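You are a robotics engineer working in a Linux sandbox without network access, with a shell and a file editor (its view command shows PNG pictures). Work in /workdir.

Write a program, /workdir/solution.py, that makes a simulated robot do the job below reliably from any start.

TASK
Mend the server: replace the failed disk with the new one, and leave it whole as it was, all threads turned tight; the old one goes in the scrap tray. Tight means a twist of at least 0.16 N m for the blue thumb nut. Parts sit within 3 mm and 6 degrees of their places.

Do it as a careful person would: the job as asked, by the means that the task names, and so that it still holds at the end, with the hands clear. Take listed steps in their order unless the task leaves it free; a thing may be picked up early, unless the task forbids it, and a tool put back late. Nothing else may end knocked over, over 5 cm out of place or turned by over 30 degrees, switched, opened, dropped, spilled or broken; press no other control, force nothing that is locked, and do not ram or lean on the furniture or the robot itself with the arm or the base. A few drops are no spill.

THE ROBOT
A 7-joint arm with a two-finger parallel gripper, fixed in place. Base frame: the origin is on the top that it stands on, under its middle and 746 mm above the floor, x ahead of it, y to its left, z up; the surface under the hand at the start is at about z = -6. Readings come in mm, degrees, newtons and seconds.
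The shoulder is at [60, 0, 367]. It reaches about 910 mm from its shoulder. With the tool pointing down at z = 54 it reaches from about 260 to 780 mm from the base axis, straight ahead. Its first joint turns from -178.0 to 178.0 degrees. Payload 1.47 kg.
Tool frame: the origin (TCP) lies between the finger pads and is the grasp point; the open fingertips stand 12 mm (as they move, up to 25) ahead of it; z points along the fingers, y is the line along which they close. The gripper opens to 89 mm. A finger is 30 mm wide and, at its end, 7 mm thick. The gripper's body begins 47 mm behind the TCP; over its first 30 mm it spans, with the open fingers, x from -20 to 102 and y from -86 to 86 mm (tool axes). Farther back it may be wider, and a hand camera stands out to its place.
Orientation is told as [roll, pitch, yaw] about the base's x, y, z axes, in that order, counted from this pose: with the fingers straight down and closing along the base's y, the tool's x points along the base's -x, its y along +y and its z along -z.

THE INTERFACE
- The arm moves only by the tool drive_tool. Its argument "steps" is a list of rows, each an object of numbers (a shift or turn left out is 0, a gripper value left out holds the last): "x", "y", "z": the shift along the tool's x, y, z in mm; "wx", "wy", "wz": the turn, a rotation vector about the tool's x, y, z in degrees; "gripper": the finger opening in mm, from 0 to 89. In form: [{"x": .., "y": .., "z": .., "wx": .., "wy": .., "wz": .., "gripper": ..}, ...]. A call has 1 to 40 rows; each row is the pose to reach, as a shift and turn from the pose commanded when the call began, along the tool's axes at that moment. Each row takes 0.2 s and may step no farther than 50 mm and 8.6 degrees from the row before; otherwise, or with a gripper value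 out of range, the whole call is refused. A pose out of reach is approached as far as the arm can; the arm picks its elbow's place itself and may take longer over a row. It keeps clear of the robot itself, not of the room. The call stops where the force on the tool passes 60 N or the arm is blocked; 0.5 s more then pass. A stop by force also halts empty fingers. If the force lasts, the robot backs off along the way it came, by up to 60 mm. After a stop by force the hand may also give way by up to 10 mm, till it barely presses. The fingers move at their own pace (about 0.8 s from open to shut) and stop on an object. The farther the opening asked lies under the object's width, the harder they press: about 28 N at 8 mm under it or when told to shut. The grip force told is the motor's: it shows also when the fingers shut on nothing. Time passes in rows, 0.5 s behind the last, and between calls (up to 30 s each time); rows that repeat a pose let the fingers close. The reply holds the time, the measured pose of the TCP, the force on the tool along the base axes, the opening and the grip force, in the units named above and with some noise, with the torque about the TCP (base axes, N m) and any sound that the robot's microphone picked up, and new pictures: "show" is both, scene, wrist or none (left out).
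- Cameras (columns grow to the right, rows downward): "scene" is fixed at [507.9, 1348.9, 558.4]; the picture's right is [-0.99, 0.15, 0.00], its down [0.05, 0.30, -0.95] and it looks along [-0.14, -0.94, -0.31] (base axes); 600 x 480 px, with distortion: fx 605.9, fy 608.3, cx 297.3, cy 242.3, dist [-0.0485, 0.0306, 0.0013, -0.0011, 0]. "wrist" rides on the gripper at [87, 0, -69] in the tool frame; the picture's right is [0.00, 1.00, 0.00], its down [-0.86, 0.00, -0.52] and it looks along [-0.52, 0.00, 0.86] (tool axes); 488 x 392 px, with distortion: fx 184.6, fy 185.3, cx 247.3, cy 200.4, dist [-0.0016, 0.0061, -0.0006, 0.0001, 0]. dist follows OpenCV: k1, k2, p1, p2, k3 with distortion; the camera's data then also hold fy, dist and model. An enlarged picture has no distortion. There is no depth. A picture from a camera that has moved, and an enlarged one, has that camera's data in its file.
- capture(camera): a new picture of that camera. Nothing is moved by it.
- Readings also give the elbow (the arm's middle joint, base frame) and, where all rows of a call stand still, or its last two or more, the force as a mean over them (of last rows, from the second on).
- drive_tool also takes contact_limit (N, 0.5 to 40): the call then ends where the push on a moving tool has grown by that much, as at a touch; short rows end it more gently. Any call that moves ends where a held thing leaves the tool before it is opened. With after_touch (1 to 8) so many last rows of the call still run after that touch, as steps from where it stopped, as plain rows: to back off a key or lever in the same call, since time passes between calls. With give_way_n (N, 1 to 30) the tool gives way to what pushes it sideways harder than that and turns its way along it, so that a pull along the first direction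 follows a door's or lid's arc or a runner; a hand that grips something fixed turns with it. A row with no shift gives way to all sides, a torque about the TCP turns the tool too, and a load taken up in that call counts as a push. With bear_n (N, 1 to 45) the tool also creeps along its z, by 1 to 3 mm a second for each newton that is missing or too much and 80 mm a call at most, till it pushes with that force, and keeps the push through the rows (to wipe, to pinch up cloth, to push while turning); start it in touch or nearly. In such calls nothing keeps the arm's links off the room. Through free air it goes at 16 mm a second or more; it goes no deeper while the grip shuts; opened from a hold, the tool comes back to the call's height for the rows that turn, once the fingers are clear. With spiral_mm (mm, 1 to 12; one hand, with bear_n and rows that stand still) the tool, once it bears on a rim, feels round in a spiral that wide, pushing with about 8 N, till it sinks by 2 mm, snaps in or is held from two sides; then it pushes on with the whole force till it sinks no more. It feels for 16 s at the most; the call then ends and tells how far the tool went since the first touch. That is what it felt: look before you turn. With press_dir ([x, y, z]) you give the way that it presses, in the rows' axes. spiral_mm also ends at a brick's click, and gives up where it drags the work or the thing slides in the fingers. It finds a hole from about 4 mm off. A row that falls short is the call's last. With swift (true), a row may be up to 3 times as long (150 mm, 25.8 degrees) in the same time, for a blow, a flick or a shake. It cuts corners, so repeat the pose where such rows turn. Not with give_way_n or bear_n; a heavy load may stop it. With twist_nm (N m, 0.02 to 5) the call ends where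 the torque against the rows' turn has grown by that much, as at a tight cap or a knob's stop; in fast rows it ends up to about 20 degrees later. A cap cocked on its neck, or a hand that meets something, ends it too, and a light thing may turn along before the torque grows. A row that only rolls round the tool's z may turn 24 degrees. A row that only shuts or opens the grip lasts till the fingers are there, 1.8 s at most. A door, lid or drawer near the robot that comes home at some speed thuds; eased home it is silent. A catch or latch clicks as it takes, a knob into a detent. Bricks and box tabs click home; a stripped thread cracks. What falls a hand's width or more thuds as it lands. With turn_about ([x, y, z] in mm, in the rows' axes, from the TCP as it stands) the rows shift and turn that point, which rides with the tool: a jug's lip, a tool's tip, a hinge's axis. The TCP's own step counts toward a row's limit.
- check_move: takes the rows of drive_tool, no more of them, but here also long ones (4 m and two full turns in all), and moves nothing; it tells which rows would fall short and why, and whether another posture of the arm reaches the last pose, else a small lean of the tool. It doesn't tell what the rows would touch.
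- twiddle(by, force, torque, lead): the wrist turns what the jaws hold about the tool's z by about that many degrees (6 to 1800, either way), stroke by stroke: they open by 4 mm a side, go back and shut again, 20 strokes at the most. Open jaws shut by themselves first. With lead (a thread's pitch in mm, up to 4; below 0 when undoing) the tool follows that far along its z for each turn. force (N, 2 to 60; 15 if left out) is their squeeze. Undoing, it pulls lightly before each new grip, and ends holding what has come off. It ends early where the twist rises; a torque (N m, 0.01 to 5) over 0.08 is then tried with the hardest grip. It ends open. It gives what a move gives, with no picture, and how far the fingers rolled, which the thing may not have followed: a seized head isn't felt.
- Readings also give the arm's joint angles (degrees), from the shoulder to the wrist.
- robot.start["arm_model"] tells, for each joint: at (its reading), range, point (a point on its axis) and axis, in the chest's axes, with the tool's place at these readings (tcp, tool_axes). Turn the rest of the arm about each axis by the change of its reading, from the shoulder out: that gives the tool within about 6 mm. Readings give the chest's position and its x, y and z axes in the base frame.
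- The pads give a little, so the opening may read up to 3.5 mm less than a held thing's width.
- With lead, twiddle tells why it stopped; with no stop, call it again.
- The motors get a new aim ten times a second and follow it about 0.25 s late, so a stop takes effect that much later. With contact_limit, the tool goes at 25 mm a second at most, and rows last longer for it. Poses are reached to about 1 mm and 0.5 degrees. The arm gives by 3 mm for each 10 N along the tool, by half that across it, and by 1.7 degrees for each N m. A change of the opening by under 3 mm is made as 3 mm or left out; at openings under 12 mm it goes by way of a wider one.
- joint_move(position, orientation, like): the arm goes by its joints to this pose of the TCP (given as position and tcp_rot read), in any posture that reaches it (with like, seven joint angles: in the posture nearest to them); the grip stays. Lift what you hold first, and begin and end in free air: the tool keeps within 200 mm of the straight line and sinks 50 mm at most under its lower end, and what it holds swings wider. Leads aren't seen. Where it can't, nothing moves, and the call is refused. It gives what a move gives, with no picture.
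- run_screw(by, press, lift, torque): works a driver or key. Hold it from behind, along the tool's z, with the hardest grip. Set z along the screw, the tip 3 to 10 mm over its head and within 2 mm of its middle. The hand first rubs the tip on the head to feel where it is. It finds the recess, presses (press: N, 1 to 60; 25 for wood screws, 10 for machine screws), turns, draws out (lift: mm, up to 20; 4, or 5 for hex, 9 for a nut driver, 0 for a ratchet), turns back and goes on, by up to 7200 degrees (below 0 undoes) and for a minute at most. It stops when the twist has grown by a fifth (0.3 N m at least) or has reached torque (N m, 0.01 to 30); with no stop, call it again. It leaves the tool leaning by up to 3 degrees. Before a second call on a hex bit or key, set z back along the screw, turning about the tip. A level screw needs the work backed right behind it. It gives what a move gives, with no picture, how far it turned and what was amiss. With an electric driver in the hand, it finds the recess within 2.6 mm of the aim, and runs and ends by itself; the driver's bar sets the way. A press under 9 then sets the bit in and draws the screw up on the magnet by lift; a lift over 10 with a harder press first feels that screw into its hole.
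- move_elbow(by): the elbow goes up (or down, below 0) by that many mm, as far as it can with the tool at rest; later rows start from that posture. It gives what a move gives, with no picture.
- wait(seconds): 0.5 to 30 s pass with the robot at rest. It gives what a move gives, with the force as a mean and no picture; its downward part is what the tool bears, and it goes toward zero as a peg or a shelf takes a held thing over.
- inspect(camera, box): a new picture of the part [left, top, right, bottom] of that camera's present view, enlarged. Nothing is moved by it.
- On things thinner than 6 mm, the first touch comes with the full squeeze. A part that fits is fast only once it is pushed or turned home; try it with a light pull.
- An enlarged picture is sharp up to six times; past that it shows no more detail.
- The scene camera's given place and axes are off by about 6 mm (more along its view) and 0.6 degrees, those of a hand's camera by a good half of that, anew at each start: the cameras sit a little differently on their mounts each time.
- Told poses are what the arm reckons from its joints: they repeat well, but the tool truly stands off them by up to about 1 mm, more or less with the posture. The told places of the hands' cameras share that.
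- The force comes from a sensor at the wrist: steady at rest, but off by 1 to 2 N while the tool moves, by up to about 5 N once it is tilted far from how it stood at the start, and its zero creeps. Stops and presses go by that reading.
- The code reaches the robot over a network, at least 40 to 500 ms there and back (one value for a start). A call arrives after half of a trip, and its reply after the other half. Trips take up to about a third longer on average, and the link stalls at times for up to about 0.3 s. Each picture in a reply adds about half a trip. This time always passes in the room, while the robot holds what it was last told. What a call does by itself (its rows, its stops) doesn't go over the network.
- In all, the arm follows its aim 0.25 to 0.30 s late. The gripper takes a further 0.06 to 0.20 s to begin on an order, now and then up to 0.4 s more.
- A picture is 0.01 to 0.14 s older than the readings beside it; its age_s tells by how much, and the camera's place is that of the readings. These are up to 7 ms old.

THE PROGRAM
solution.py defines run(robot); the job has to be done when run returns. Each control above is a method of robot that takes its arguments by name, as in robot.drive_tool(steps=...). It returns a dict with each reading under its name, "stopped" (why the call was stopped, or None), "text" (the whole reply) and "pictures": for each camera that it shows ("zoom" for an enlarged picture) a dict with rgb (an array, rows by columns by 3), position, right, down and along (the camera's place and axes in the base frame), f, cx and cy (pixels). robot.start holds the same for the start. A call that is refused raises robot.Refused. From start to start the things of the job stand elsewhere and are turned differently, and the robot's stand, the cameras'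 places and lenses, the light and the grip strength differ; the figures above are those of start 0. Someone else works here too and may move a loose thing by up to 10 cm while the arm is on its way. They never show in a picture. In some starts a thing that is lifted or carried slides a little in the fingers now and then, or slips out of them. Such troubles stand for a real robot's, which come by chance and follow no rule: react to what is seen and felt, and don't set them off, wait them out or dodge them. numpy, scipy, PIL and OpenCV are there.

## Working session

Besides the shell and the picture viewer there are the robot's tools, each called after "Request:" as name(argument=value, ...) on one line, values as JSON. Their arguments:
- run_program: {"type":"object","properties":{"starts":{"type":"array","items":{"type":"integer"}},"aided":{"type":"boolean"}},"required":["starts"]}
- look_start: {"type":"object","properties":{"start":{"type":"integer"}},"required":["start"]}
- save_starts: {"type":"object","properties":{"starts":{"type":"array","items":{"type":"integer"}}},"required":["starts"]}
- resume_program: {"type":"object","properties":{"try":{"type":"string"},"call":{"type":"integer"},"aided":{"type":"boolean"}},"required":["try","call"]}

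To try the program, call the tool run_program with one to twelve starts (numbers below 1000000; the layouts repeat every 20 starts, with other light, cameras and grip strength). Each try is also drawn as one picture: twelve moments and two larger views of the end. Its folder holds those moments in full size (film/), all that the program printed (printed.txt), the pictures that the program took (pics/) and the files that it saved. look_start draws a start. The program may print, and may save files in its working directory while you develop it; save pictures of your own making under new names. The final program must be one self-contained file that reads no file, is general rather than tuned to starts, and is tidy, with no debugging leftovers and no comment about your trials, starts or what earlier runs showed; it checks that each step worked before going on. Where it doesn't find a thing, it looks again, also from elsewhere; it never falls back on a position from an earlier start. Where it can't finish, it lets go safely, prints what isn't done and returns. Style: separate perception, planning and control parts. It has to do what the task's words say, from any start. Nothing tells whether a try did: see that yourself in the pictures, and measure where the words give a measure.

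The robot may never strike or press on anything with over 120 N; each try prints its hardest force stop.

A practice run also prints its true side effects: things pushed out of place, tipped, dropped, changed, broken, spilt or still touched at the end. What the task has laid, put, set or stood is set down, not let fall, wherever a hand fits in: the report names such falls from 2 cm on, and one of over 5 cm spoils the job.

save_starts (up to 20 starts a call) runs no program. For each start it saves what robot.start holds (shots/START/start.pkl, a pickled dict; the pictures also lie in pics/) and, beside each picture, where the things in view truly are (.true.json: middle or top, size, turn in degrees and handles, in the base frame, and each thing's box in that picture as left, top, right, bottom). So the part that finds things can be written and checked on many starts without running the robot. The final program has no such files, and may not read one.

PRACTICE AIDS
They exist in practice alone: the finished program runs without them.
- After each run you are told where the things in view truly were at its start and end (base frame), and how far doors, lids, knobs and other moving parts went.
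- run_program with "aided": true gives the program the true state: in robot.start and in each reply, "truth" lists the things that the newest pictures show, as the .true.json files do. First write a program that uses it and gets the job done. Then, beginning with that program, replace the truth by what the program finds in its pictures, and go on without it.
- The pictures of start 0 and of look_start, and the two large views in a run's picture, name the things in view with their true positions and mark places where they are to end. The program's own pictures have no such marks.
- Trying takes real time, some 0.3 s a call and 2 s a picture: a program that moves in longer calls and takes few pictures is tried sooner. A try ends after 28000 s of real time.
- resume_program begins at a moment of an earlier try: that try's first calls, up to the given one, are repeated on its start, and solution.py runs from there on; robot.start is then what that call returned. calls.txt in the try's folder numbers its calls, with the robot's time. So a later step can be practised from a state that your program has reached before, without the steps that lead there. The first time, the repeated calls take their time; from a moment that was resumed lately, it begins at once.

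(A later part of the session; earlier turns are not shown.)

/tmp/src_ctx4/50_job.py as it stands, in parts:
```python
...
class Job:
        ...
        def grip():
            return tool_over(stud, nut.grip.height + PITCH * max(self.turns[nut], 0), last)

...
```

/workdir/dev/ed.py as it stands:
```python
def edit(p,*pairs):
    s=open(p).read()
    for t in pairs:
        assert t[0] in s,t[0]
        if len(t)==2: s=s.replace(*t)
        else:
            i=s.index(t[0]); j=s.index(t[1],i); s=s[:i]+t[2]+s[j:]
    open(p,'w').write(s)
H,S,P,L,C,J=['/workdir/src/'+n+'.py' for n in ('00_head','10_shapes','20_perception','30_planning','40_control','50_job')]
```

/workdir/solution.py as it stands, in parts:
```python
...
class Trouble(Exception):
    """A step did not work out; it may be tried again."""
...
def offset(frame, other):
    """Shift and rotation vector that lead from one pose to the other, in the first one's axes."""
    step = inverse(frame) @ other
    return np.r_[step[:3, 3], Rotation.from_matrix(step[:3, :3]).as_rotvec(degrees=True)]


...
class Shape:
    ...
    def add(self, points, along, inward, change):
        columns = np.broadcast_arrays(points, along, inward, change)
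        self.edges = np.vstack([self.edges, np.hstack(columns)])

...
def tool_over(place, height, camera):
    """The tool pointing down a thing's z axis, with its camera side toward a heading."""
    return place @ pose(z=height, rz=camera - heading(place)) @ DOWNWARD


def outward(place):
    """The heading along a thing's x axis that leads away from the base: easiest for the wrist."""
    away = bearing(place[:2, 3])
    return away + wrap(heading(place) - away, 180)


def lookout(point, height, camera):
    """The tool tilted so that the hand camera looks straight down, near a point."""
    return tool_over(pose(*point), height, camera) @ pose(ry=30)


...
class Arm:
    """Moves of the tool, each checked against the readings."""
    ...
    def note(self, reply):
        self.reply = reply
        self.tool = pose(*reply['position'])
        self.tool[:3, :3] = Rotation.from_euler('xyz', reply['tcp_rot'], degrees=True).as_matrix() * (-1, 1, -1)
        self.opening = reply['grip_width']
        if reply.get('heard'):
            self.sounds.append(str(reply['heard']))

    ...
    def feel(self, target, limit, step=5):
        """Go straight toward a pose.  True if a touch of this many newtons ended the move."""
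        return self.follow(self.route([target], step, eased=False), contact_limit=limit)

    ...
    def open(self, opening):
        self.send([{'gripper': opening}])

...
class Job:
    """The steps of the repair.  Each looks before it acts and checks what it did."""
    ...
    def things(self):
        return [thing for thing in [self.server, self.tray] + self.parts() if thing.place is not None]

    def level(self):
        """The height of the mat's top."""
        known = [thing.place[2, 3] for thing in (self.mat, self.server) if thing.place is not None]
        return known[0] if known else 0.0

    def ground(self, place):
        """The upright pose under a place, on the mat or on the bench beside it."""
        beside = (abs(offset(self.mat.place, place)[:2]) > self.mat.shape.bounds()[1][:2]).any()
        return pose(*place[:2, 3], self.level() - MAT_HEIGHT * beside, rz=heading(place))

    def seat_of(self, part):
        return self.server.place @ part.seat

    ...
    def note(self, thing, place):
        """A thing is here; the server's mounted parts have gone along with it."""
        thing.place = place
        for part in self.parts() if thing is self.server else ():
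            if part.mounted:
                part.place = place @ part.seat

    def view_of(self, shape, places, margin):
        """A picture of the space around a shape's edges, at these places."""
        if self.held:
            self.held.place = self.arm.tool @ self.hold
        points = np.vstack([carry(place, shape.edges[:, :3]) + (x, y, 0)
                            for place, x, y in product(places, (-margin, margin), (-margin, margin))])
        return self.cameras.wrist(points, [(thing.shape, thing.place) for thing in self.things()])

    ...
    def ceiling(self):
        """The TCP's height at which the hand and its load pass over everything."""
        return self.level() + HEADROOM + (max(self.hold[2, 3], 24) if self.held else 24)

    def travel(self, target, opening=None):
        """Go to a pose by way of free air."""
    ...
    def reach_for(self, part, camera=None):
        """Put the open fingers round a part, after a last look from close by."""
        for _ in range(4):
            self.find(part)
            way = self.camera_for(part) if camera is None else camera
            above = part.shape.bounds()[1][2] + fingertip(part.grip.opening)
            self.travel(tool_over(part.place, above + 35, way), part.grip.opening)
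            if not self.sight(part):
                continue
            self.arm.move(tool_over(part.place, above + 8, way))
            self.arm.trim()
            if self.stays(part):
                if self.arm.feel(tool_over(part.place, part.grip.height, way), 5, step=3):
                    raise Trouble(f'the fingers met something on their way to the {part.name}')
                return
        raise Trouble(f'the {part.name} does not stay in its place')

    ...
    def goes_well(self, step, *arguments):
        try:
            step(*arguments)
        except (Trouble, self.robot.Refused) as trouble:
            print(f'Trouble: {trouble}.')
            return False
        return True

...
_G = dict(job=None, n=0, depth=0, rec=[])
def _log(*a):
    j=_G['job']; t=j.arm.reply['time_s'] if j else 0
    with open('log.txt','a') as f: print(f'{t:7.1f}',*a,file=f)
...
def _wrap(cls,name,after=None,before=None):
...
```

```bash
cd /workdir && cat src/20_perception.py && cat dev/debug.py
```

```text
# ======================================================================================
# Perception: pictures in, poses out
# ======================================================================================

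# Middle hue, how far the hue may be off, and least saturation.
COLOURS = {'blue': (213, 26, 0.3), 'yellow': (50, 18, 0.5), 'red': (-2, 24, 0.36),
           'green': (135, 50, 0.14), 'deep green': (130, 35, 0.32)}

# How far a thing may be from where it is expected: shifts and turns in its own axes.
RESTING = (6, 6, 0.3, 0.1, 0.1, 6)
LOOSE = (6, 6, 5, 3, 3, 6)
ON_STUD = (0.3, 0.3, 3, 0.3, 0.3, 0.1)
GRIPPED = (2, 0.5, 2, 0.3, 2, 0.5)
GRIPPED_ROUND = (1, 0.5, 0.7, 0.3, 1, 0.1)

FOUND = 0.68                                 # the least support of a fit that is believed
PLAIN = 0.88                                 # the support that leaves no doubt

Fit = namedtuple('Fit', 'pose support')      # support: share of the edges that were found
Match = namedtuple('Match', 'points normals pixels weights scale')


def colour_mask(rgb, colour):
    """Which of these pixels have the named colour."""
    hsv = cv2.cvtColor(np.asarray(rgb, np.float32).reshape(1, -1, 3) / 255, cv2.COLOR_RGB2HSV)
    hue, saturation, value = np.moveaxis(hsv.reshape(np.shape(rgb)), -1, 0)
    if colour == 'grey':
        return (saturation < 0.38) | (value < 0.1)
    middle, spread, least = COLOURS[colour]
    return (abs(wrap(hue - middle)) < spread) & (saturation > least) & (value > 0.07)


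class View:
    """A picture with its camera; `screens` are the (shape, pose) of what may be in the way."""

    def __init__(self, picture, mount=np.eye(4), screens=()):
        self.rgb = cv2.GaussianBlur(np.asarray(picture['rgb'], np.float32), (0, 0), 0.9)
        self.focal = picture['f']
        self.centre = np.array([picture['cx'], picture['cy']]) - 0.5
        self.told = pose(*picture['position'])
        axes = np.array([picture['right'], picture['down'], picture['along']]).T
        self.told[:3, :3] = Rotation.from_matrix(axes).as_matrix()
        self.camera = self.told @ mount
        self.screens = list(screens)

    def pixels(self, local):
        """Where points given in the camera's frame show."""
        return self.centre + self.focal * local[..., :2] / np.maximum(local[..., 2:], 1.0)

    def project(self, points):
        return self.pixels(carry(inverse(self.camera), points))

    def on_level(self, pixels, z):
        """The points at this height that show at these pixels."""
        flat = (np.atleast_2d(pixels) - self.centre) / self.focal
        rays = np.c_[flat, np.ones(len(flat))] @ self.camera[:3, :3].T
        eye = self.camera[:3, 3]
        return eye + rays * (z - eye[2]) / np.minimum(rays[:, 2:], -1e-3)

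    def holds(self, pixels):
        return ((pixels > 2) & (pixels < np.array(self.rgb.shape[1::-1]) - 3)).all(-1)

    def sample(self, pixels, image=None):
        """The picture's values (or those of an image like it) at a table of pixels."""
        pixels = np.asarray(pixels, np.float32)
        border = cv2.BORDER_REPLICATE if image is None else cv2.BORDER_CONSTANT
        return cv2.remap(self.rgb if image is None else image, pixels, None, cv2.INTER_LINEAR,
                         borderMode=border)

    def shows(self, shape, place, points):
        """Which points of a shape are in the picture and not hidden."""
        eye, world = self.camera[:3, 3], carry(place, points)
        seen = self.holds(self.project(world)) & ~shape.hides(points, carry(inverse(place), eye), -0.15)
        lifted = world + 3 * unit(eye - world)       # clear of whatever the thing lies on
        for other, where in self.screens:
            if other is not shape:
                back = inverse(where)
                seen &= ~other.hides(carry(back, lifted), carry(back, eye), 0.8)
        return seen

    def grain(self, blur):
        """The way that edges run at each pixel, as cosine and sine of twice their angle."""
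        across, down = (cv2.Sobel(self.rgb, -1, *order) / (8 * (self.rgb.mean(2, keepdims=True) + 40))
                        for order in ((1, 0), (0, 1)))
        power = (across ** 2 + down ** 2).sum(2, keepdims=True)
        field = np.dstack([(across ** 2 - down ** 2).sum(2), (2 * across * down).sum(2)])
        field = cv2.GaussianBlur(field / (power + 0.03 ** 2), (0, 0), blur) * max(1.0, blur / 1.5)
        return field / np.maximum(1, np.linalg.norm(field, axis=2, keepdims=True))

    def visible_edges(self, shape, place):
        edges = shape.edges_from(carry(inverse(place), self.camera[:3, 3]))
        return edges[self.shows(shape, place, edges[:, :3])]

    def trace(self, edges, place):
        """Pixels, inward normals and pixels per mm of a shape's edges."""
        frame = inverse(self.camera) @ place
        local = carry(frame, edges[:, :3])
        pixels = self.pixels(local)
        along = unit(self.pixels(carry(frame, edges[:, :3] + 0.1 * edges[:, 3:6])) - pixels)
        inward = self.pixels(carry(frame, edges[:, :3] + 0.1 * edges[:, 6:9])) - pixels
        normals = along[:, ::-1] * (1, -1)
        normals[(normals * inward).sum(1) < 0] *= -1
        return pixels, normals, self.focal / np.maximum(local[:, 2], 1.0)


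def match_edges(view, edges, place, reach):
    """For each edge point, the likeliest edge in the picture within about `reach` mm across it."""
    pixels, normals, scale = view.trace(edges, place)
    span = np.maximum(reach * scale, 1.5)
    steps = np.arange(-int(span.max()) - 3, int(span.max()) + 4)
    line = pixels[:, None] + steps[:, None] * normals[:, None]
    aside = (normals[:, ::-1] * (1, -1))[:, None]
    profile = np.mean([view.sample(line + k * aside) for k in (-1.5, 0, 1.5)], axis=0)
    slope = np.gradient(profile, axis=1) / (profile.mean((1, 2), keepdims=True) + 40)
    change = edges[:, None, 9:]
    strength = np.where(change.any(2), (slope * change).sum(2), np.linalg.norm(slope, axis=2)).clip(0)
    left, middle, right = strength[:, :-2], strength[:, 1:-1], strength[:, 2:]
    at = steps[1:-1] + (0.5 * (right - left) / np.maximum(2 * middle - left - right, 1e-9)).clip(-1, 1)
    sharp = np.linalg.norm(slope - cv2.blur(slope, (13, 1)), axis=2)[:, 1:-1] > 0.012    # unlike a shadow's
    clear = ((middle >= left) & (middle > right) & (middle > 0.018) & sharp) * middle / (middle + 0.05)
    merit = clear * (1 - (at / (1.3 * span[:, None])) ** 2).clip(0)
    best = np.arange(len(edges)), merit.argmax(1)
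    weights = clear[best] * (merit[best] > 0)
    return Match(edges[:, :3], normals, pixels + at[best][:, None] * normals, weights, scale)


def misfit(view, match, frame):
    """How far (mm) each edge lies from its match, with the shape at `frame` before the camera."""
    return ((view.pixels(carry(frame, match.points)) - match.pixels) * match.normals).sum(1) / match.scale


def refine(view, shape, guess, slack, reach=2.5):
    """Fit a shape's edges to a picture.  `slack` tells how far the guess may be off, for the
    three shifts and three turns in the shape's own axes."""
    place, stiffness = guess, np.diag(1 / np.square(slack))
    for width in (reach, reach, 0.6 * reach, 1.0, 0.7, 0.6):
        edges = view.visible_edges(shape, place)
        if len(edges) < 12:
            return Fit(guess, 0.0)
        match = match_edges(view, edges, place, width)
        width = max(width, 1.2 / np.median(match.scale))
        for _ in range(3):
            frame = inverse(view.camera) @ place
            error = misfit(view, match, frame)
            slopes = np.array([misfit(view, match, frame @ step) - error for step in NUDGES]).T / NUDGE
            weights = match.weights / (1 + (error / (0.4 * width)) ** 2) * 1500 / len(edges)
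            pull = slopes.T @ (weights * error) + stiffness @ offset(guess, place)
            place = place @ pose(*-np.linalg.solve(slopes.T * weights @ slopes + stiffness, pull))
    error = misfit(view, match, inverse(view.camera) @ place)
    return Fit(place, np.mean((match.weights > 0) & (abs(error) < 0.8 * width)))


NUDGE = 0.01
NUDGES = [pose(*step) for step in NUDGE * np.eye(6)]


def colour_share(view, shape, place):
    """The share of a shape's visible spots that have their colour."""
    hits = []
    for colour, points in shape.spots:
        points = points[view.shows(shape, place, points)]
        if len(points):
            hits.extend(colour_mask(view.sample(view.project(carry(place, points))[None]), colour)[0])
    return np.mean(hits) if hits else 1.0


def search(view, shape, guess, radius, turn, count=6):
    """The likeliest poses of a shape within this distance and turn of a guess, at its height."""
    low, high = shape.bounds()
    scale = view.focal / np.linalg.norm(carry(guess, (0, 0, high[2])) - view.camera[:3, 3])
    step = max(min(radius / 12, 2.0), 1.2 / scale)
    grain = view.grain(0.7 * step * scale)
    masks = {colour: colour_mask(view.rgb, colour).astype(np.float32) for colour, _ in shape.spots}
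    turn = min(turn, shape.period / 2)
    angles = np.linspace(-turn, turn, 1 + 2 * int(np.radians(turn) * max(high[:2]) / (1.5 * step) + 0.5))
    tiles = int(np.ceil(radius / 40))
    centres = (2 * np.arange(tiles) + 1 - tiles) * radius / tiles
    fine = np.arange(-radius / tiles, radius / tiles, step)
    shifts = np.array([(x, y, 0) for x, y in product(fine, fine)])
    moved = (shifts @ view.camera[:3, :3])[:, None].astype(np.float32)
    ranked = []
    for x, y, angle in product(centres, centres, angles):
        place = pose(*guess[:3, 3] + (x, y, 0), rz=angle) @ pose(*-guess[:3, 3]) @ guess
        frame = inverse(view.camera) @ place
        tint = sum(view.sample(view.pixels(carry(frame, points) + moved), masks[colour]).mean(1)
                   for colour, points in shape.spots) / max(len(shape.spots), 1)
        if tiles > 1 and shape.spots and tint.max() < 0.2:
            continue
        eye = inverse(frame)[:3, 3]
        edges = shape.edges_from(eye)
        edges = edges[~shape.hides(edges[:, :3], eye, -0.15)]
        edges = edges[np.linspace(0, len(edges) - 1, min(len(edges), 110)).astype(int)]
        normals = view.trace(edges, place)[1]
        doubled = np.c_[normals[:, 0] ** 2 - normals[:, 1] ** 2, 2 * normals[:, 0] * normals[:, 1]]
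        met = view.sample(view.pixels(carry(frame, edges[:, :3]).astype(np.float32) + moved), grain)
        score = met.reshape(len(shifts), -1) @ doubled.ravel() / len(edges) + 0.4 * tint
        ranked += [(score[k], pose(*shifts[k]) @ place) for k in np.argsort(-score)[:12]]
    chosen = []
    for _, place in sorted(ranked, key=lambda entry: -entry[0]):
        if all(np.linalg.norm(carry(place, low) - carry(other, low)) > 2.5 * step for other in chosen):
            chosen.append(place)
            if len(chosen) == count:
                break
    return chosen


def best_of(fits):
    return max(fits, key=lambda fit: fit.support)


def locate(view, shape, guess, slack, radius=8, turn=6):
    """The best fit of a shape near a guess.  The wider the search, the more its colour counts."""
    def fitted(start):
        place, support = refine(view, shape, start, slack)
        return Fit(place, support * min(1.0, (0.4 if radius > 12 else 0.8) + colour_share(view, shape, place)))

    fit = best_of(map(fitted, [guess] + (search(view, shape, guess, radius, turn) if radius else [])))
    return best_of([fit] + [fitted(fit.pose @ alias) for alias in shape.aliases])


def locate_among(view, shape, guesses, slack, radius, turn):
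    """The best fit near any of the guesses; one that lies askew to them has to be clearly better."""
    fit = best_of(locate(view, shape, guess, slack, radius, turn) for guess in guesses)
    if fit.support >= PLAIN:
        return fit
    askew = locate(view, shape, fit.pose, LOOSE)
    return askew if askew.support > fit.support + 0.1 else fit


def calibrate(views, shape, places):
    """How the hand camera truly sits on its mount, from views of one thing that stood still.
    Gives the correction, the thing's pose and the misfit that is left (mm)."""
    matches = [match_edges(view, view.visible_edges(shape, place), place, 0.6)
               for view, place in zip(views, places)]

    def errors(change):
        mount, place = pose(*change[:6]), places[-1] @ pose(*change[6:])
        return np.concatenate([misfit(view, match, inverse(view.told @ mount) @ place) * np.sqrt(match.weights)
                               for view, match in zip(views, matches)] + [change[:3] / 8, change[3:6]])

    best = least_squares(errors, np.zeros(12))
    return pose(*best.x[:6]), places[-1] @ pose(*best.x[6:]), np.std(best.fun)


def spot_server(view):
    """Poses of the server that pairs of blue nuts over a green mat suggest, likeliest first."""
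    count, _, stats, centres = cv2.connectedComponentsWithStats(colour_mask(view.rgb, 'blue').astype(np.uint8))
    eye, height = view.camera[:3, 3], NUT_SEAT + 10
    blobs = []
    for k in range(1, count):
        point = view.on_level(centres[k], height)[0]
        size = np.sqrt(stats[k, cv2.CC_STAT_AREA]) * ((point - eye) @ view.camera[:3, 2]) / view.focal
        if 9 < size < 36:
            blobs.append((point, size))
    around = np.array([(x, y, 0) for x in range(-200, 201, 40) for y in (-100, -70, 70, 100)])
    ranked = []
    for (one, size), (other, other_size) in combinations(blobs, 2):
        apart = abs(np.linalg.norm(one - other) - (STUDS[1] - STUDS[0]))
        place = pose(*(one + other)[:2] / 2, rz=bearing(one - other))
        if apart < 35 and 300 < np.hypot(*place[:2, 3]) < 760:
            green = colour_mask(view.sample(view.project(carry(place, around))[None]), 'green').mean()
            if green > 0.25:
                ranked.append((apart / 20 + abs(size - other_size) / 8 - 3 * green, place))
    return [place for _, place in sorted(ranked, key=lambda entry: entry[0])]


def locate_hood(view, server):
    """The hood of a roughly known server, while neither its height nor the camera is sure."""
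    shape, slack = hood_shape(), (9, 9, 9, 1, 1, 4)
    fit = best_of(locate(view, shape, server @ pose(z=HOOD_SEAT + rise), slack, 16, 5) for rise in range(-20, 21, 8))
    return locate(view, shape, fit.pose, slack)


def locate_held(view, shape, guess, tool):
    """The fit of a shape between the fingers, where it may have slid or swivelled."""
    slack = GRIPPED if shape.period else GRIPPED_ROUND
    fit = refine(view, shape, guess, slack)
    if fit.support >= PLAIN:
        return fit
    pivot = tool @ pose(z=15)
    slid = [pivot @ pose(x, 0, z, ry=turn) @ inverse(pivot) @ guess
            for x, z, turn in product((-5, 0, 5), (-3, 0, 3, 6, 9), (-10, -5, 0, 5, 10))]
    best = best_of(refine(view, shape, start, GRIPPED) for start in slid + [guess @ alias for alias in shape.aliases])
    return refine(view, shape, best.pose, GRIPPED) if best.support > fit.support + 0.05 else fit


def clutter(view, points):
    """Which of these points of a plain top are unlike the rest in colour or brightness."""
    rgb = view.sample(view.project(points)[None])[0] + 10
    seen = view.shows(Shape(), np.eye(4), points)
    ratio = np.log(rgb / np.median(rgb[seen] if seen.any() else rgb, axis=0))
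    return seen & ((abs(ratio.mean(1)) > 0.8) | (np.ptp(ratio, axis=1) > 0.35))


def failed_slots(view, server):
    """The slots whose disk has a red cap."""
    shares = [colour_share(view, disk_shape('red'), server @ pose(x, 0, DISK_SEAT)) for x in SLOTS]
    return [x for x, share in zip(SLOTS, shares) if share > max(0.3, 0.6 * max(shares))]




# ---------------------------------------------------------------- dev only
import pickle as _pk, time as _tm, traceback as _tb
np.set_printoptions(suppress=True, precision=2, linewidth=200)
_G = dict(job=None, n=0, depth=0, rec=[])
def _log(*a):
    j=_G['job']; t=j.arm.reply['time_s'] if j else 0
    with open('log.txt','a') as f: print(f'{t:7.1f}',*a,file=f)
def _rel(p):
    j=_G['job']; c=j.server.place if j and j.server.place is not None else np.eye(4)
    q=inverse(c)@p; return np.r_[q[:3,3].round(1),wrap(heading(q)).round(1),lean(q).round(1)]
def _wrap(cls,name,after=None,before=None):
    f=getattr(cls,name)
    def g(self,*a,**k):
        if before: before(self,*a,**k)
        try: r=f(self,*a,**k)
        except Exception as e:
            if after: after(self,repr(e),*a,**k)
            raise
        if after: after(self,r,*a,**k)
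        return r
    setattr(cls,name,g)
def _sent(s,r,rows,**k):
    q=s.reply; _log('    send',len(rows),{a:round(float(b),1) for a,b in rows[-1].items() if abs(b)>.3},k or '','->',_rel(s.tool),'F',q['force'],'Tz',q['torque'][2],'g',q['grip_width'],'j',*[round(a) for a in q['joint angles']],(q['stopped'] or '').replace('stopped in row','STOP').replace('the force on the tool changed by as much as was asked','touch').replace('the torque grew by the amount asked','twist').split(';')[0][:70],q.get('heard',''))
_wrap(Arm,'send',_sent)
_wrap(Arm,'wiggle',lambda s,r,*a:(_sent(s,r,[{'WIGGLE':1}]),_log('   ',r or '',s.reply['text'].split('chest axes')[-1][60:300].replace('\n','|'))))
_wrap(Arm,'untwist',lambda s,r,*a:_sent(s,r,[{'UNTWIST':1}]))
_wrap(Job,'__init__',lambda s,r,*a:_G.update(job=s))
for _n in [n for n in vars(Job) if not n.startswith('_') and n not in('things','level','seat_of','note_server','view_of','camera_for','ceiling','tool_for','steps','attempt','travel','roll_back','vantage_points','landmark','parts','holds','blocks','goes_well','note','ground','over_server','is_seated','height_over','turns_undone','resting_places','sight','sink','straighten','sight_mounted')]:
    _wrap(Job,_n,lambda s,r,*a,_n=_n,**k:_log(' !!',_n,r) if isinstance(r,str) else None,lambda s,*a,_n=_n,**k:_log(' >',_n,*[x.name for x in a if isinstance(x,Thing)]))
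def _reach(self,path):
    t=self.robot.check_move(steps=self.rows(path)); _log('check',{k:v for k,v in t.items() if k!='truth'}); return _reach0(self,path)
_reach0=Arm.reaches; Arm.reaches=_reach
def _enl(self,camera,box):
    r=self.robot.inspect(camera=camera,box=[int(e) for e in box]); p=r['pictures']['zoom']; _G['n']+=1; _G['truth']=r.get('truth')
    cv2.imwrite(f"v{_G['n']:03d}.png",p['rgb'][:,:,::-1]); p=dict(p); p['n']=_G['n']; return p
Cameras.enlarge=_enl
def _vi(s,r,picture,*a,**k): s.meta={a:b for a,b in picture.items() if a!='rgb'}
_wrap(View,'__init__',_vi)
def _name(shape):
    j=_G['job']
    for t in [j.server,j.mat,j.tray,j.hood,j.fan,j.bar,j.old,j.new]+j.nuts+j.good:
        if t.shape is shape: return t.name
    return 'hood' if shape.aliases else 'stud'
def _fitlog(fn):
    f=globals()[fn]
    def g(view,*a,**k):
        _G['depth']+=1; t=_tm.time()
        try: r=f(view,*a,**k)
        finally: _G['depth']-=1
        if not _G['depth']:
            nm=_name(a[0]) if isinstance(a[0],Shape) else 'hood'; rest=a[1:] if isinstance(a[0],Shape) else a
            _log('   ',fn,f"v{view.meta['n']:03d}",nm,'sup %.2f'%r.support,'at',_rel(r.pose),'d',offset(rest[0][0] if isinstance(rest[0],list) else rest[0],r.pose),'%.1fs'%(_tm.time()-t))
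            rec=dict(fn=fn,meta=view.meta,camera=view.camera,name=nm,args=rest,kw=k,pose=r.pose,support=r.support,server=_G['job'].server.place,held=getattr(_G['job'].held,'name',None),truth=_G.get('truth'),
                screens=[(s.solids,p) for s,p in view.screens if s is not a[0]])
            with open('fits.pkl','ab') as o: _pk.dump(rec,o)
        return r
    globals()[fn]=g
for _n in ('refine','locate','locate_hood','locate_held','locate_among'):
    if _n in globals(): _fitlog(_n)
_cal=calibrate
def calibrate(*a):
    r=_cal(*a); _log('calibrate',offset(np.eye(4),r[0]),offset(np.eye(4),upright(r[1])),lean(r[1]),r[2]); return r
_run=run
def run(robot):
    try: _run(robot)
    except Exception: _log(_tb.format_exc()); print(_tb.format_exc()[-600:])
    _log('end'); print('t',_G['job'].arm.reply['time_s'])
```

```bash
cd /workdir && ls runs/022_start31 | grep -v '^v' ; cat runs/022_start31/printed.txt | head -20; sed -n '150,185p' runs/022_start29/log.txt | cut -c1-220
```

```text
calls.txt
film
film.png
fits.pkl
log.txt
pics
printed.txt
solution.py
Trouble: stopped in row 12: the held thing left the tool.
Trouble: stopped in row 10: the held thing left the tool.
Trouble: the arm fell short of its aim.
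Trouble: the arm fell short of its aim.
Trouble: the arm fell short of its aim.
Trouble: the arm fell short of its aim.
Trouble: the arm fell short of its aim.
Not done: tighten the second thumb nut; tighten the first thumb nut; check that the second thumb nut is still tight.
t 863.5
  254.2  > reach_for hood
  254.2  > find hood
  254.2  > find server
  256.2     send 6 {'x': 0.4, 'y': -0.9, 'z': -125.0}  -> [158.7 -75.3 212.1  -0.    0.6] F [-0.5, 0.4, 0.2] Tz -0.02 g 33.2 j -46 32 14 92 -8 57 -29  
  258.8     send 6 {'x': -159.3, 'y': -75.6, 'z': -32.3, 'wx': -0.4}  -> [ -0.5  -0.  243.7   0.1   0.2] F [-0.3, 0.1, 0.3] Tz -0.01 g 33.2 j -52 -2 14 132 0 49 -39  
  258.8     locate_among v023 hood sup 1.00 at [-0.3 -0.  84.  -0.1  0. ] d [-0.29 -0.01 -0.04 -0.01  0.   -0.12] 0.6s
  261.1     send 2 {'x': 0.4, 'z': 20.2}  -> [ -0.1  -0.8 224.    0.2   0.2] F [-0.3, 0.3, 0.1] Tz 0.0 g 33.2 j -52 0 14 134 0 46 -38  
  261.1     locate_among v024 hood sup 1.00 at [-0.4 -0.5 83.9 -0.   0. ] d [-0.45 -0.46 -0.07 -0.   -0.03 -0.02] 0.6s
  262.7     send 3 {'x': -0.5, 'y': 0.5, 'z': 27.1}  -> [ -0.4  -1.1 196.4   0.1   0.2] F [-0.6, 0.5, 0.0] Tz -0.02 g 33.2 j -52 4 13 135 -1 41 -37  
  263.5     send 1 {'y': -0.4, 'z': -0.4}  -> [ -0.4  -1.  197.6   0.1   0.2] F [-0.3, 0.4, 0.1] Tz -0.01 g 33.2 j -52 4 13 135 -1 41 -37  
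  264.4     send 1 {'y': -0.4, 'z': 0.5}  -> [ -0.3  -1.  197.7   0.2   0.4] F [-0.7, 0.3, 0.3] Tz -0.01 g 33.2 j -52 4 13 135 -2 41 -37  
  265.2     send 1 {'y': -0.4, 'z': 0.6}  -> [ -1.2  -0.4 196.4   0.1   0.1] F [-0.6, 0.4, 0.0] Tz -0.01 g 33.2 j -52 4 13 136 -1 41 -37  
  265.2  > stays hood
  265.2     locate_among v025 hood sup 1.00 at [ 0.3 -0.2 84.   0.   0. ] d [ 0.73  0.25  0.06 -0.   -0.01  0.03] 0.7s
  268.6     send 8 {'x': 0.7, 'z': 22.9} {'contact_limit': 5} -> [ -0.1  -0.3 174.1   0.1   0.2] F [-0.5, 0.6, -0.2] Tz -0.01 g 32.5 j -52 7 13 136 -2 37 -36 STOP 8: touch 
  268.6  !! reach_for Trouble('the fingers met something on their way to the hood')
  268.6  !! pick_up Trouble('the fingers met something on their way to the hood')
  268.6  !! take_off Trouble('the fingers met something on their way to the hood')
  268.6  > recover
  271.4     send 1 {'gripper': 40.5}  -> [ -0.4   0.  174.2   0.2   0.1] F [-0.6, 0.4, -0.1] Tz -0.02 g 40.2 j -52 7 13 136 -2 38 -36  
  273.2     send 6 {'z': -30.0} {'contact_limit': 10} -> [ -0.3  -0.2 204.1   0.1   0.1] F [-0.4, 0.6, -0.1] Tz -0.02 g 40.2 j -52 3 13 135 -1 43 -38  
  273.2  > take_off hood
  273.2  > pick_up hood
  273.2  > reach_for hood
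  273.2  > find hood
  273.2  > find server
  274.4     send 3 {'x': -0.4, 'z': -40.0}  -> [ -0.9   0.4 244.    0.2   0.1] F [-0.5, 0.3, 0.0] Tz -0.02 g 40.2 j -51 -2 12 132 0 50 -39  
  274.4     locate_among v026 hood sup 1.00 at [-0.1 -0.3 84.2 -0.   0. ] d [-0.09 -0.25  0.21 -0.01  0.01 -0.  ] 0.4s
  275.9     send 2 {'x': 0.6, 'z': 19.9}  -> [ -0.2   0.4 223.7   0.2   0.2] F [-0.6, 0.3, 0.1] Tz -0.01 g 32.5 j -51 0 12 134 0 46 -38  
  275.9     locate_among v027 hood sup 1.00 at [ 0.3  0.2 83.7  0.   0. ] d [ 0.29  0.18 -0.28 -0.   -0.04  0.  ] 0.5s
  277.5     send 3 {'z': 27.3}  -> [  0.3   0.9 196.4   0.2   0.2] F [-0.3, 0.4, 0.0] Tz -0.01 g 32.5 j -51 4 12 135 -1 41 -37  
  278.3     send 1 {'y': 0.5}  -> [ -0.4  -0.3 196.6  -0.4   0.1] F [-0.5, 0.4, 0.1] Tz -0.01 g 32.5 j -51 4 12 135 -1 41 -37  
  279.1     send 1 {'x': 0.4, 'y': -0.3}  -> [  0.5   0.9 196.7   0.2   0.5] F [-0.6, 0.4, 0.1] Tz -0.01 g 32.5 j -50 4 12 135 -2 42 -36  
  279.9     send 1 {'y': 0.5, 'wy': 0.3}  -> [  0.1  -0.4 196.4   0.1   0.4] F [-0.6, 0.5, -0.1] Tz -0.01 g 32.5 j -51 4 12 136 -1 41 -37  
  279.9  > stays hood
  279.9     locate_among v028 hood sup 1.00 at [ 0.5  0.3 83.6  0.   0. ] d [ 0.18  0.13 -0.12 -0.   -0.    0.02] 0.4s
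```

```bash
cd /workdir && grep -n -B8 -A22 'v105' runs/022_start24/log.txt | cut -c1-200; cat dev/sum.py; cat dev/lib.py | head -60
```

```text
608-  759.0  > reach_for first thumb nut
609-  759.0  > find first thumb nut
610-  760.9     send 5 {'x': -76.8, 'y': -94.6, 'z': 7.0}  -> [-160.    94.4  210.7    0.1    0.3] F [-0.3, -1.1, 1.0] Tz -0.01 g 32.8 j 4 -12 -24 149 -7 42 45  
611-  760.9     locate_among v103 first thumb nut sup 0.96 at [-159.3   94.8   -1.1   -0.1    0.2] d [-0.47  0.25  0.02 -0.    0.    1.63] 0.1s
612-  762.8     send 5 {'x': -0.5, 'z': 139.0}  -> [-159.7   94.5   71.5    0.     0.1] F [0.0, -1.0, 0.5] Tz 0.0 g 32.8 j 2 16 -17 151 18 15 26  
613-  762.8     locate_among v104 first thumb nut sup 1.00 at [-159.    94.7   -1.2    0.     0.2] d [ 0.31 -0.17 -0.12 -0.   -0.    0.17] 0.1s
614-  764.3     send 3 {'x': 0.3, 'z': 27.1}  -> [-158.8   94.5   45.3    0.     0.1] F [-0.1, -1.4, 0.8] Tz 0.0 g 32.8 j -3 21 -12 150 24 10 21  
615-  764.3  > stays first thumb nut
616:  764.3     locate_among v105 first thumb nut sup 0.24 at [-166.3   97.7   -1.2   -0.2    0.2] d [-7.27  3.01 -0.04  0.   -0.   -0.28] 0.2s
617-  764.3  > find first thumb nut
618-  766.5     send 6 {'z': -166.1}  -> [-160.    93.6  210.8    0.     0.3] F [0.0, -0.5, 0.8] Tz -0.01 g 32.8 j 7 -13 -26 149 -8 42 46  
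619-  766.5     locate_among v106 first thumb nut sup 0.05 at [-156.2   92.2   -1.2    0.     0.2] d [ 2.81 -2.42 -0.01  0.    0.   -0.  ] 0.2s
620-  766.5  > hunt first thumb nut
621-  768.8     send 6 {'z': -100.0, 'wy': 30.0}  -> [-160.8   94.   311.2    0.2   30.4] F [0.1, -0.8, 0.8] Tz 0.02 g 32.8 j -2 -36 -6 158 -39 44 76  
622-  768.8     locate_among v107 first thumb nut sup 0.92 at [-230.1   74.1   -1.4    0.7    0.3] d [-71.11 -20.47  -0.     0.    -0.01   0.69] 0.1s
623-  771.3     send 8 {'x': 137.7, 'y': 94.8, 'z': 79.5, 'wx': 5.6, 'wy': -29.6, 'wz': -21.0}  -> [ -1.   -0.4 311.6  21.7   0.5] F [-0.2, -0.9, 0.5] Tz 0.0 g 32.8 j 10 -4 -51 121 -3 61 -2  
624-  773.2     send 1 {'UNTWIST': 1.0}  -> [ -1.   -0.5 311.1  21.6   0.5] F [0.0, -0.9, 0.7] Tz 0.0 g 32.8 j -38 -2 -3 121 0 60 -4  
625-  775.5     send 8 {'x': -187.1, 'y': -154.6, 'z': 98.2, 'wz': 21.6}  -> [-230.9   73.4  211.3    0.1    0.2] F [-0.1, -0.9, 0.7] Tz 0.0 g 32.8 j -30 -27 17 161 11 45 37  
626-  775.5     locate_among v108 first thumb nut sup 0.98 at [-230.    75.    -1.3    2.2    0.2] d [ 0.08  0.82  0.04 -0.    0.    1.52] 0.1s
627-  777.4     send 5 {'y': -0.8, 'z': 139.0}  -> [-230.3   75.3   72.1    0.1    0.5] F [0.0, -0.8, 0.8] Tz -0.01 g 32.8 j -33 8 16 164 -15 9 56  
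628-  777.4     locate_among v109 first thumb nut sup 1.00 at [-229.7   74.9   -1.3    4.3    0.2] d [ 0.38 -0.04 -0.04 -0.    0.    2.  ] 0.1s
629-  778.9     send 3 {'x': 0.4, 'z': 27.0}  -> [-229.5   74.3   44.6    0.2    0.5] F [-0.1, -0.8, 0.9] Tz -0.01 g 32.8 j -23 15 4 162 -26 3 64  
630-  779.8     send 1 {'y': -0.4}  -> [-230.    74.8   44.6    0.1    0.2] F [-0.2, -0.9, 0.7] Tz 0.0 g 32.8 j -25 15 6 162 -25 3 63  
631-  779.8  > stays first thumb nut
632-  779.8     locate_among v110 first thumb nut sup 1.00 at [-229.8   74.9   -1.5    3.5    0.3] d [-0.16 -0.04 -0.11  0.   -0.01 -0.7 ] 0.1s
633-  782.1     send 7 {'z': 19.6} {'contact_limit': 5} -> [-230.    74.5   26.     0.1    0.2] F [0.0, -0.8, 0.4] Tz -0.01 g 32.8 j -19 21 -1 161 -26 -2 65  
634-  782.1  > grasp first thumb nut
635-  783.3     send 1 {'gripper': 12.5}  -> [-229.9   74.4   26.     0.1    0.2] F [0.0, -0.7, 0.6] Tz 0.0 g 23.6 j -19 21 -1 161 -26 -2 65  
636-  783.3  > lift
637-  785.0     send 5 {'z': -10.0} {'contact_limit': 6} -> [-230.7   74.3   35.4    0.1    0.2] F [-0.2, -0.8, 0.3] Tz 0.0 g 23.6 j -22 18 2 162 -26 1 64  
638-  787.0     send 7 {'z': -30.1} {'contact_limit': 10} -> [-230.2   74.3   65.1    0.1    0.2] F [0.0, -0.7, 0.5] Tz -0.01 g 23.6 j -33 10 15 164 -18 7 58  
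import sys,re,glob
for run in sorted(glob.glob(f'runs/{sys.argv[1]}*'),key=lambda r:int(r.split('start')[1])):
    L=open(run+'/log.txt').read().split('\n'); tq=[];on=False;weak=[];wig=[];tr=[];part='';snd=[];slide=[]
    for i,l in enumerate(L):
        m=re.search(r'> (?:grasp|pick_up) (.*)',l)
        if m: part=m.group(1)[:6]
        if '> tighten' in l: on=True; tq.append([])
        elif on and 'send' in l:
            if "'gripper': 33" in l or 'send 1 ' not in l: on=False
            elif 'wz' in l: tq[-1].append(round(100*float(re.search(r"Tz (\S+)",l).group(1))))
        m=re.search(r'locate\w* v(\d+) (.*) sup (\S+)',l)
        if m and float(m.group(3))<0.78: weak.append(f'v{int(m.group(1))}:{m.group(2)[:6]}={m.group(3)}')
        if 'locate_held' in l:
            d=[float(x) for x in re.search(r' d \[(.*)\]',l).group(1).split()]
            if max(map(abs,d))>2.5: slide.append(f"v{int(m.group(1))}:{part}{[round(x) for x in d]}".replace(' ',''))
        if 'WIGGLE' in l: wig.append(part)
        if '!!' in l and '!!' not in L[i-1]: tr.append(f"L{i+1} {l.split()[0]}s {l.split('!!')[1][:100]} ({part})")
        if 'send' in l and re.search('thud|crack|pop|snap|click',l): snd.append(re.search('thud|crack|pop|snap|click',l).group(0)+':'+part[:3])
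    print('==',run[5:],'untwist',sum('UNTWIST' in l for l in L),'wig',*wig,'| snd',*snd)
    print('   tq',*[f'{len(t)}:{t[-3:]}'.replace(' ','') for t in tq],'| weak',*weak[:14],'| slide' if slide else '',*slide)
    for t in tr[:8]: print('   ',t)
import glob,pickle,sys,time
for _f in sorted(glob.glob('/workdir/src/[0-3]*.py')): exec(compile(open(_f).read(),_f,'exec'))
np.set_printoptions(suppress=True,precision=2,linewidth=170)
def load(f,mount=np.eye(4)):
    d=pickle.load(open(f,'rb')); T=np.eye(4); T[:3,:3]=d['R']; T[:3,3]=d['p']
    v=View(d['pic'],mount,[(hand_shape(d['grip']),T)]); v.tool=T; v.raw=d['pic']['rgb']; v.truth=d.get('truth'); return v
def draw(v,items,k=2,gamma=0.7):
    im=(255*(v.raw[:,:,::-1]/255.)**gamma).astype('u1'); im=cv2.resize(im,None,fx=k,fy=k,interpolation=cv2.INTER_CUBIC)
    for shape,place in items:
        e=v.visible_edges(shape,place)
        if not len(e): continue
        px,n,s=v.trace(e,place); m=match_edges(v,e,place,0.6); err=misfit(v,m,inverse(v.camera)@place)
        for p,q,w,r in zip(px,n,m.weights,err):
            t=q[::-1]*(1,-1)*1.5; a=((p-t+.5)*k-.5)*16; b=((p+t+.5)*k-.5)*16
            cv2.line(im,tuple(a.astype(int)),tuple(b.astype(int)),(0,255,0) if w>0 and abs(r)<.45 else (0,0,255),1,cv2.LINE_AA,4)
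    return im
def sheet(ims,n,f='/workdir/pics/a.png'):
    h=max(i.shape[0] for i in ims); w=max(i.shape[1] for i in ims)
    ims=[cv2.copyMakeBorder(i,0,h-i.shape[0],0,w-i.shape[1],0) for i in ims]
    while len(ims)%n: ims.append(0*ims[0])
    cv2.imwrite(f,np.vstack([np.hstack(ims[i:i+n]) for i in range(0,len(ims),n)]))
_add=Shape.add
def _add2(self,points,along,inward,change):
    self.groups=getattr(self,'groups',[])+[(len(self.edges),len(self.edges)+len(points))]; _add(self,points,along,inward,change)
Shape.add=_add2
def groups(v,shape,place,reach=1.0):
    for a,b in shape.groups:
        e=shape.edges[a:b].copy(); mid=e[:,:3].mean(0); r=np.linalg.norm(e[0,:3]-mid)
        if not e[:,6:9].any():
            lo,hi=shape.bounds(); e[:,6:9]=unit(((lo+hi)/2-e[:,:3])*(1,1,0))
        e=e[v.shows(shape,place,e[:,:3])]
        if len(e)<3: continue
        m=match_edges(v,e,place,reach); err=misfit(v,m,inverse(v.camera)@place); ok=m.weights>0
        print('     ',mid.round(1),'r%.1f'%r,len(e),'found %.2f'%ok.mean(),'outward %.2f +- %.2f'%(np.median(err[ok]),err[ok].std()) if ok.any() else '')
def records(run):
    out=[]
    with open(run+'/fits.pkl','rb') as f:
        while True:
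            try: out.append(pickle.load(f)); out[-1]['run']=run
            except EOFError: return out
SH={'server':case_shape,'mat':mat_shape,'scrap tray':tray_shape,'hood':hood_shape,'fan deck':fan_shape,'clamp bar':bar_shape,'failed disk':lambda:disk_shape('red',(1,0,0)),'new disk':lambda:disk_shape('deep green',(0,1,0)),'good disk':lambda:disk_shape('grey'),'stud':stud_shape,'first thumb nut':nut_shape,'second thumb nut':nut_shape}
def rview(r):
    rgb=cv2.imread(f"{r['run']}/v{r['meta']['n']:03d}.png")[:,:,::-1]; v=View(dict(r['meta'],rgb=rgb)); v.camera=r['camera']; v.raw=rgb
    for s,p in r['screens']:
        sh=Shape(); sh.solids=s; v.screens.append((sh,p))
    return v
def label(im,t): cv2.putText(im,t,(4,18),0,0.6,(0,0,0),3,cv2.LINE_AA); cv2.putText(im,t,(4,18),0,0.6,(0,255,255),1,cv2.LINE_AA); return im
```

```bash
cd /workdir && for r in runs/0{16,17,18,19,20,21,22}_*; do [ -f $r/log.txt ] && awk -v r=$r '/> grasp/{p=$4" "$5; t=$1} /left the tool/&&/send/{print r, p, "t+"$1-t, substr($0,1,170)} /mm apart/&&!/Trouble.*Trouble/{print r,p,"t+"$1-t,substr($0,1,100)}' $r/log.txt; done; python3 dev/sum.py 02 | grep -o -E '== [0-9_a-z]+|slide.*' | grep -B1 slide | grep -v '^--' | paste - -
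```

```text
runs/016_start2 fan deck t+6.6   561.7     send 7 {'z': -30.0} {'contact_limit': 10} -> [-155.2 -109.2   68.6   -0.     0.3] F [0.0, -0.8, 0.0] Tz -0.01 g 36.0 j7 -60.0 stopped in row 1: the held thing
runs/020_start2 fan deck t+7.1   478.4     send 7 {'z': -148.8}  -> [  2.  194.8 195.3  -0.4   0.1] F [-0.1, -0.3, -0.5] Tz -0.01 g 36.0 j -4 6 9 133 -2 41 6 STOP 6: the held thing left the tool thud
runs/021_start17 hood  t+10.4   301.8     send 15 {'x': 170.1, 'y': -69.0, 'z': 142.7}  -> [ 82.8  33.9 278.9   0.2   0.2] F [0.2, -0.6, 0.1] Tz 0.0 g 0.0 j -56 10 29 114 -6 58 -24 STOP 4: the held th
runs/022_start31 fan deck t+11.5   365.6     send 15 {'x': 2.4, 'y': -194.7, 'z': 148.5, 'wx': 0.4, 'wz': -0.3}  -> [  0.4 193.7 128.8   0.5   0.3] F [0.0, 0.1, -0.3] Tz 0.0 g 35.7 j -46 3 40 155 -4 23 -
runs/022_start31 failed disk t+6.1   443.8     send 30 {'z': -149.7} {'contact_limit': 10} -> [-12.5  -0.4 178.4  -0.3   0.3] F [0.0, -0.2, -0.6] Tz 0.0 g 58.3 j -25 4 -8 141 1 35 -38 STOP 10: the held thi
== 020_start1	slide v30:fande[0,0,-4,0,0,0]
== 020_start2	slide v71:fande[-1,-1,-10,0,0,-1]
== 020_start9	slide v36:clamp[0,0,-4,0,0,0] v53:newdi[0,0,-7,0,0,0]
== 021_start12	slide v24:hood[0,0,-12,0,0,0] v45:failed[-6,0,-3,0,3,0]
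== 021_start18	slide v59:clamp[9,0,0,0,0,0]
== 021_start19	slide v44:failed[0,1,-5,0,0,0]
== 022_start24	slide v51:failed[-3,0,-3,0,1,0]
== 022_start31	slide v27:hood[0,0,-7,0,0,0] v56:failed[-4,0,-1,0,2,0]
```

```bash
cd /workdir && ls dev runs | tr '\n' ' '; nproc; df -h /workdir | tail -1; ls runs/022_start31/film
```

```text
dev: base.py build.sh cal2.pkl cal4.pkl cal5.pkl debug.py e1.py e10.py e11.py e2.py e3.py e4.py e5.py e6.py e7.py e8.py e9.py ed.py lib.py mk.sh mont.py rect.py show.py sum.py t1.py t10.py t2.py t3.py t4.py t5.py t6.py t7.py t8.py t9.py tight.py x1.py x2.py  runs: 002_start1 003_start1 004_start1 005_start1 006_start1 007_start1 008_start1 009_start1 010_start1 011_start1 012_start1 013_start1 014_start2 014_start4 014_start5 015_start5 016_start2 016_start4 017_start0 017_start3 017_start4 017_start6 017_start7 017_start8 018_start7 019_start3 019_start4 019_start8 020_start1 020_start2 020_start7 020_start9 021_start10 021_start11 021_start12 021_start13 021_start14 021_start15 021_start16 021_start17 021_start18 021_start19 021_start5 021_start6 022_start20 022_start21 022_start22 022_start23 022_start24 022_start25 022_start26 022_start27 022_start28 022_start29 022_start30 022_start31 2
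/dev/vda        252G  3.6G   78G   5% /
00_0s.png
01_36s.png
02_60s.png
03_106s.png
04_154s.png
05_194s.png
06_282s.png
07_354s.png
08_490s.png
09_673s.png
10_747s.png
11_864s.png
```

```bash
cd /workdir && cp -r src /tmp/src_ctx5 && cat dev/build.sh
cat > dev/x3.py <<'E'

# ---- experiment: forced drops
_X=dict(rng=None,at=None,done=set(),k=0)
FIRST=None
def _order(j,part):
    back=j.new.mounted
    return {j.hood:7 if back else 0,j.fan:6 if back else 1,j.bar:5 if back else 2,j.old:3,j.new:4}.get(part)
def _arm_drop(j,r,part,*a):
    if _X['rng'] is None:
        _X['rng']=np.random.default_rng(int(abs(j.robot.start['pictures']['scene']['position'][0])*10)); _X['first']=_X['rng'].integers(0,6) if FIRST is None else _X['rng'].choice(FIRST)
    k=_order(j,part); _X['at']=None
    if k is not None and k>=_X['first'] and k not in _X['done']:
        _X['done'].add(k); _X['at']=j.arm.reply['time_s']+_X['rng'].uniform(4,11)+(3 if k==3 else 0); _log('DROP armed',k,_X['at'])
_wrap(Job,'grasp',_arm_drop)
_send1=Arm.send
def _send2(self,rows,**k):
    if _X['at'] is not None and _G['job'].held:
        t=self.reply['time_s']+0.3; last=np.zeros(3)
        for i,row in enumerate(rows):
            p=np.array([row.get(a,0) for a in 'xyz']); t+=max(0.2,np.linalg.norm(p-last)/25 if 'contact_limit' in k else 0); last=p
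            if t>_X['at']:
                _X['at']=None; w=self.opening
                rows=[dict(r) for r in rows[:i+3]]; rows[i]['gripper']=min(w+16,89)
                try: _send1(self,rows,**k)
                except Trouble: pass
                self.note(self.robot.wait(seconds=0.5))
                _send1(self,[{'gripper':max(w-12,0)}]); _X['fresh']=True
                raise Trouble('FORCED: the held thing left the tool')
    return _send1(self,rows,**k)
Arm.send=_send2
def _snap(j,part):
    if not _X.pop('fresh',0): return
    point,camera=j.ground(part.place)[:3,3],outward(part.place); out=[]
    for swing in (0,60,-60):
        try: j.travel(lookout(point,j.ceiling()-j.level()+100,camera+swing),opening=89)
        except Trouble: continue
        v=j.view_of(part.shape,[j.ground(part.place)],130); out.append(dict(meta=v.meta,camera=v.camera,screens=[(s.solids,p) for s,p in v.screens if s is not part.shape]))
    _X['k']+=1; _log('SNAP',_X['k'],part.name,[o['meta']['n'] for o in out])
    _pk.dump(dict(name=part.name,views=out,last=part.place,truth=_G.get('truth'),places={t.name:t.place for t in j.things()+[j.mat]},seat=j.seat_of(part)),open(f'drop{_X["k"]}.pkl','wb'))
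    j.goes_well(j.straighten)
_wrap(Job,'retrieve',None,_snap)
def _attempt(self,step,*a):
    self.in_work=None
    for _ in range(3):
        self.goes_well(self.straighten)
        if self.goes_well(step,*a): return True
        if not self.goes_well(self.recover): return False
    return False
Job.attempt=_attempt
E
python3 - <<'E'
exec(open('/workdir/dev/ed.py').read())
edit(J,("""                if self.arm.feel(tool_over(part.place, part.grip.height, way), 5, step=3):
""","""                tool = tool_over(part.place, part.grip.height, way)
                if self.arm.feel(tool, 5, step=3) and offset(self.arm.tool, tool)[2] > 2:
"""))
E
dev/build.sh dev dev/x3.py; python3 -m py_compile solution.py; grep -n "self.new.mounted\|mounted = seat" solution.py | head
```

```text
#!/bin/bash
# build.sh [final] ; extra dev files may follow "dev"
cd /workdir
if [ "$1" = final ]; then cat src/*.py > solution.py; else cat src/*.py dev/debug.py "${@:2}" > solution.py; fi
python3 -c "import solution" && wc -l solution.py
1651 solution.py
624:        self.mounted = seat is not None
```

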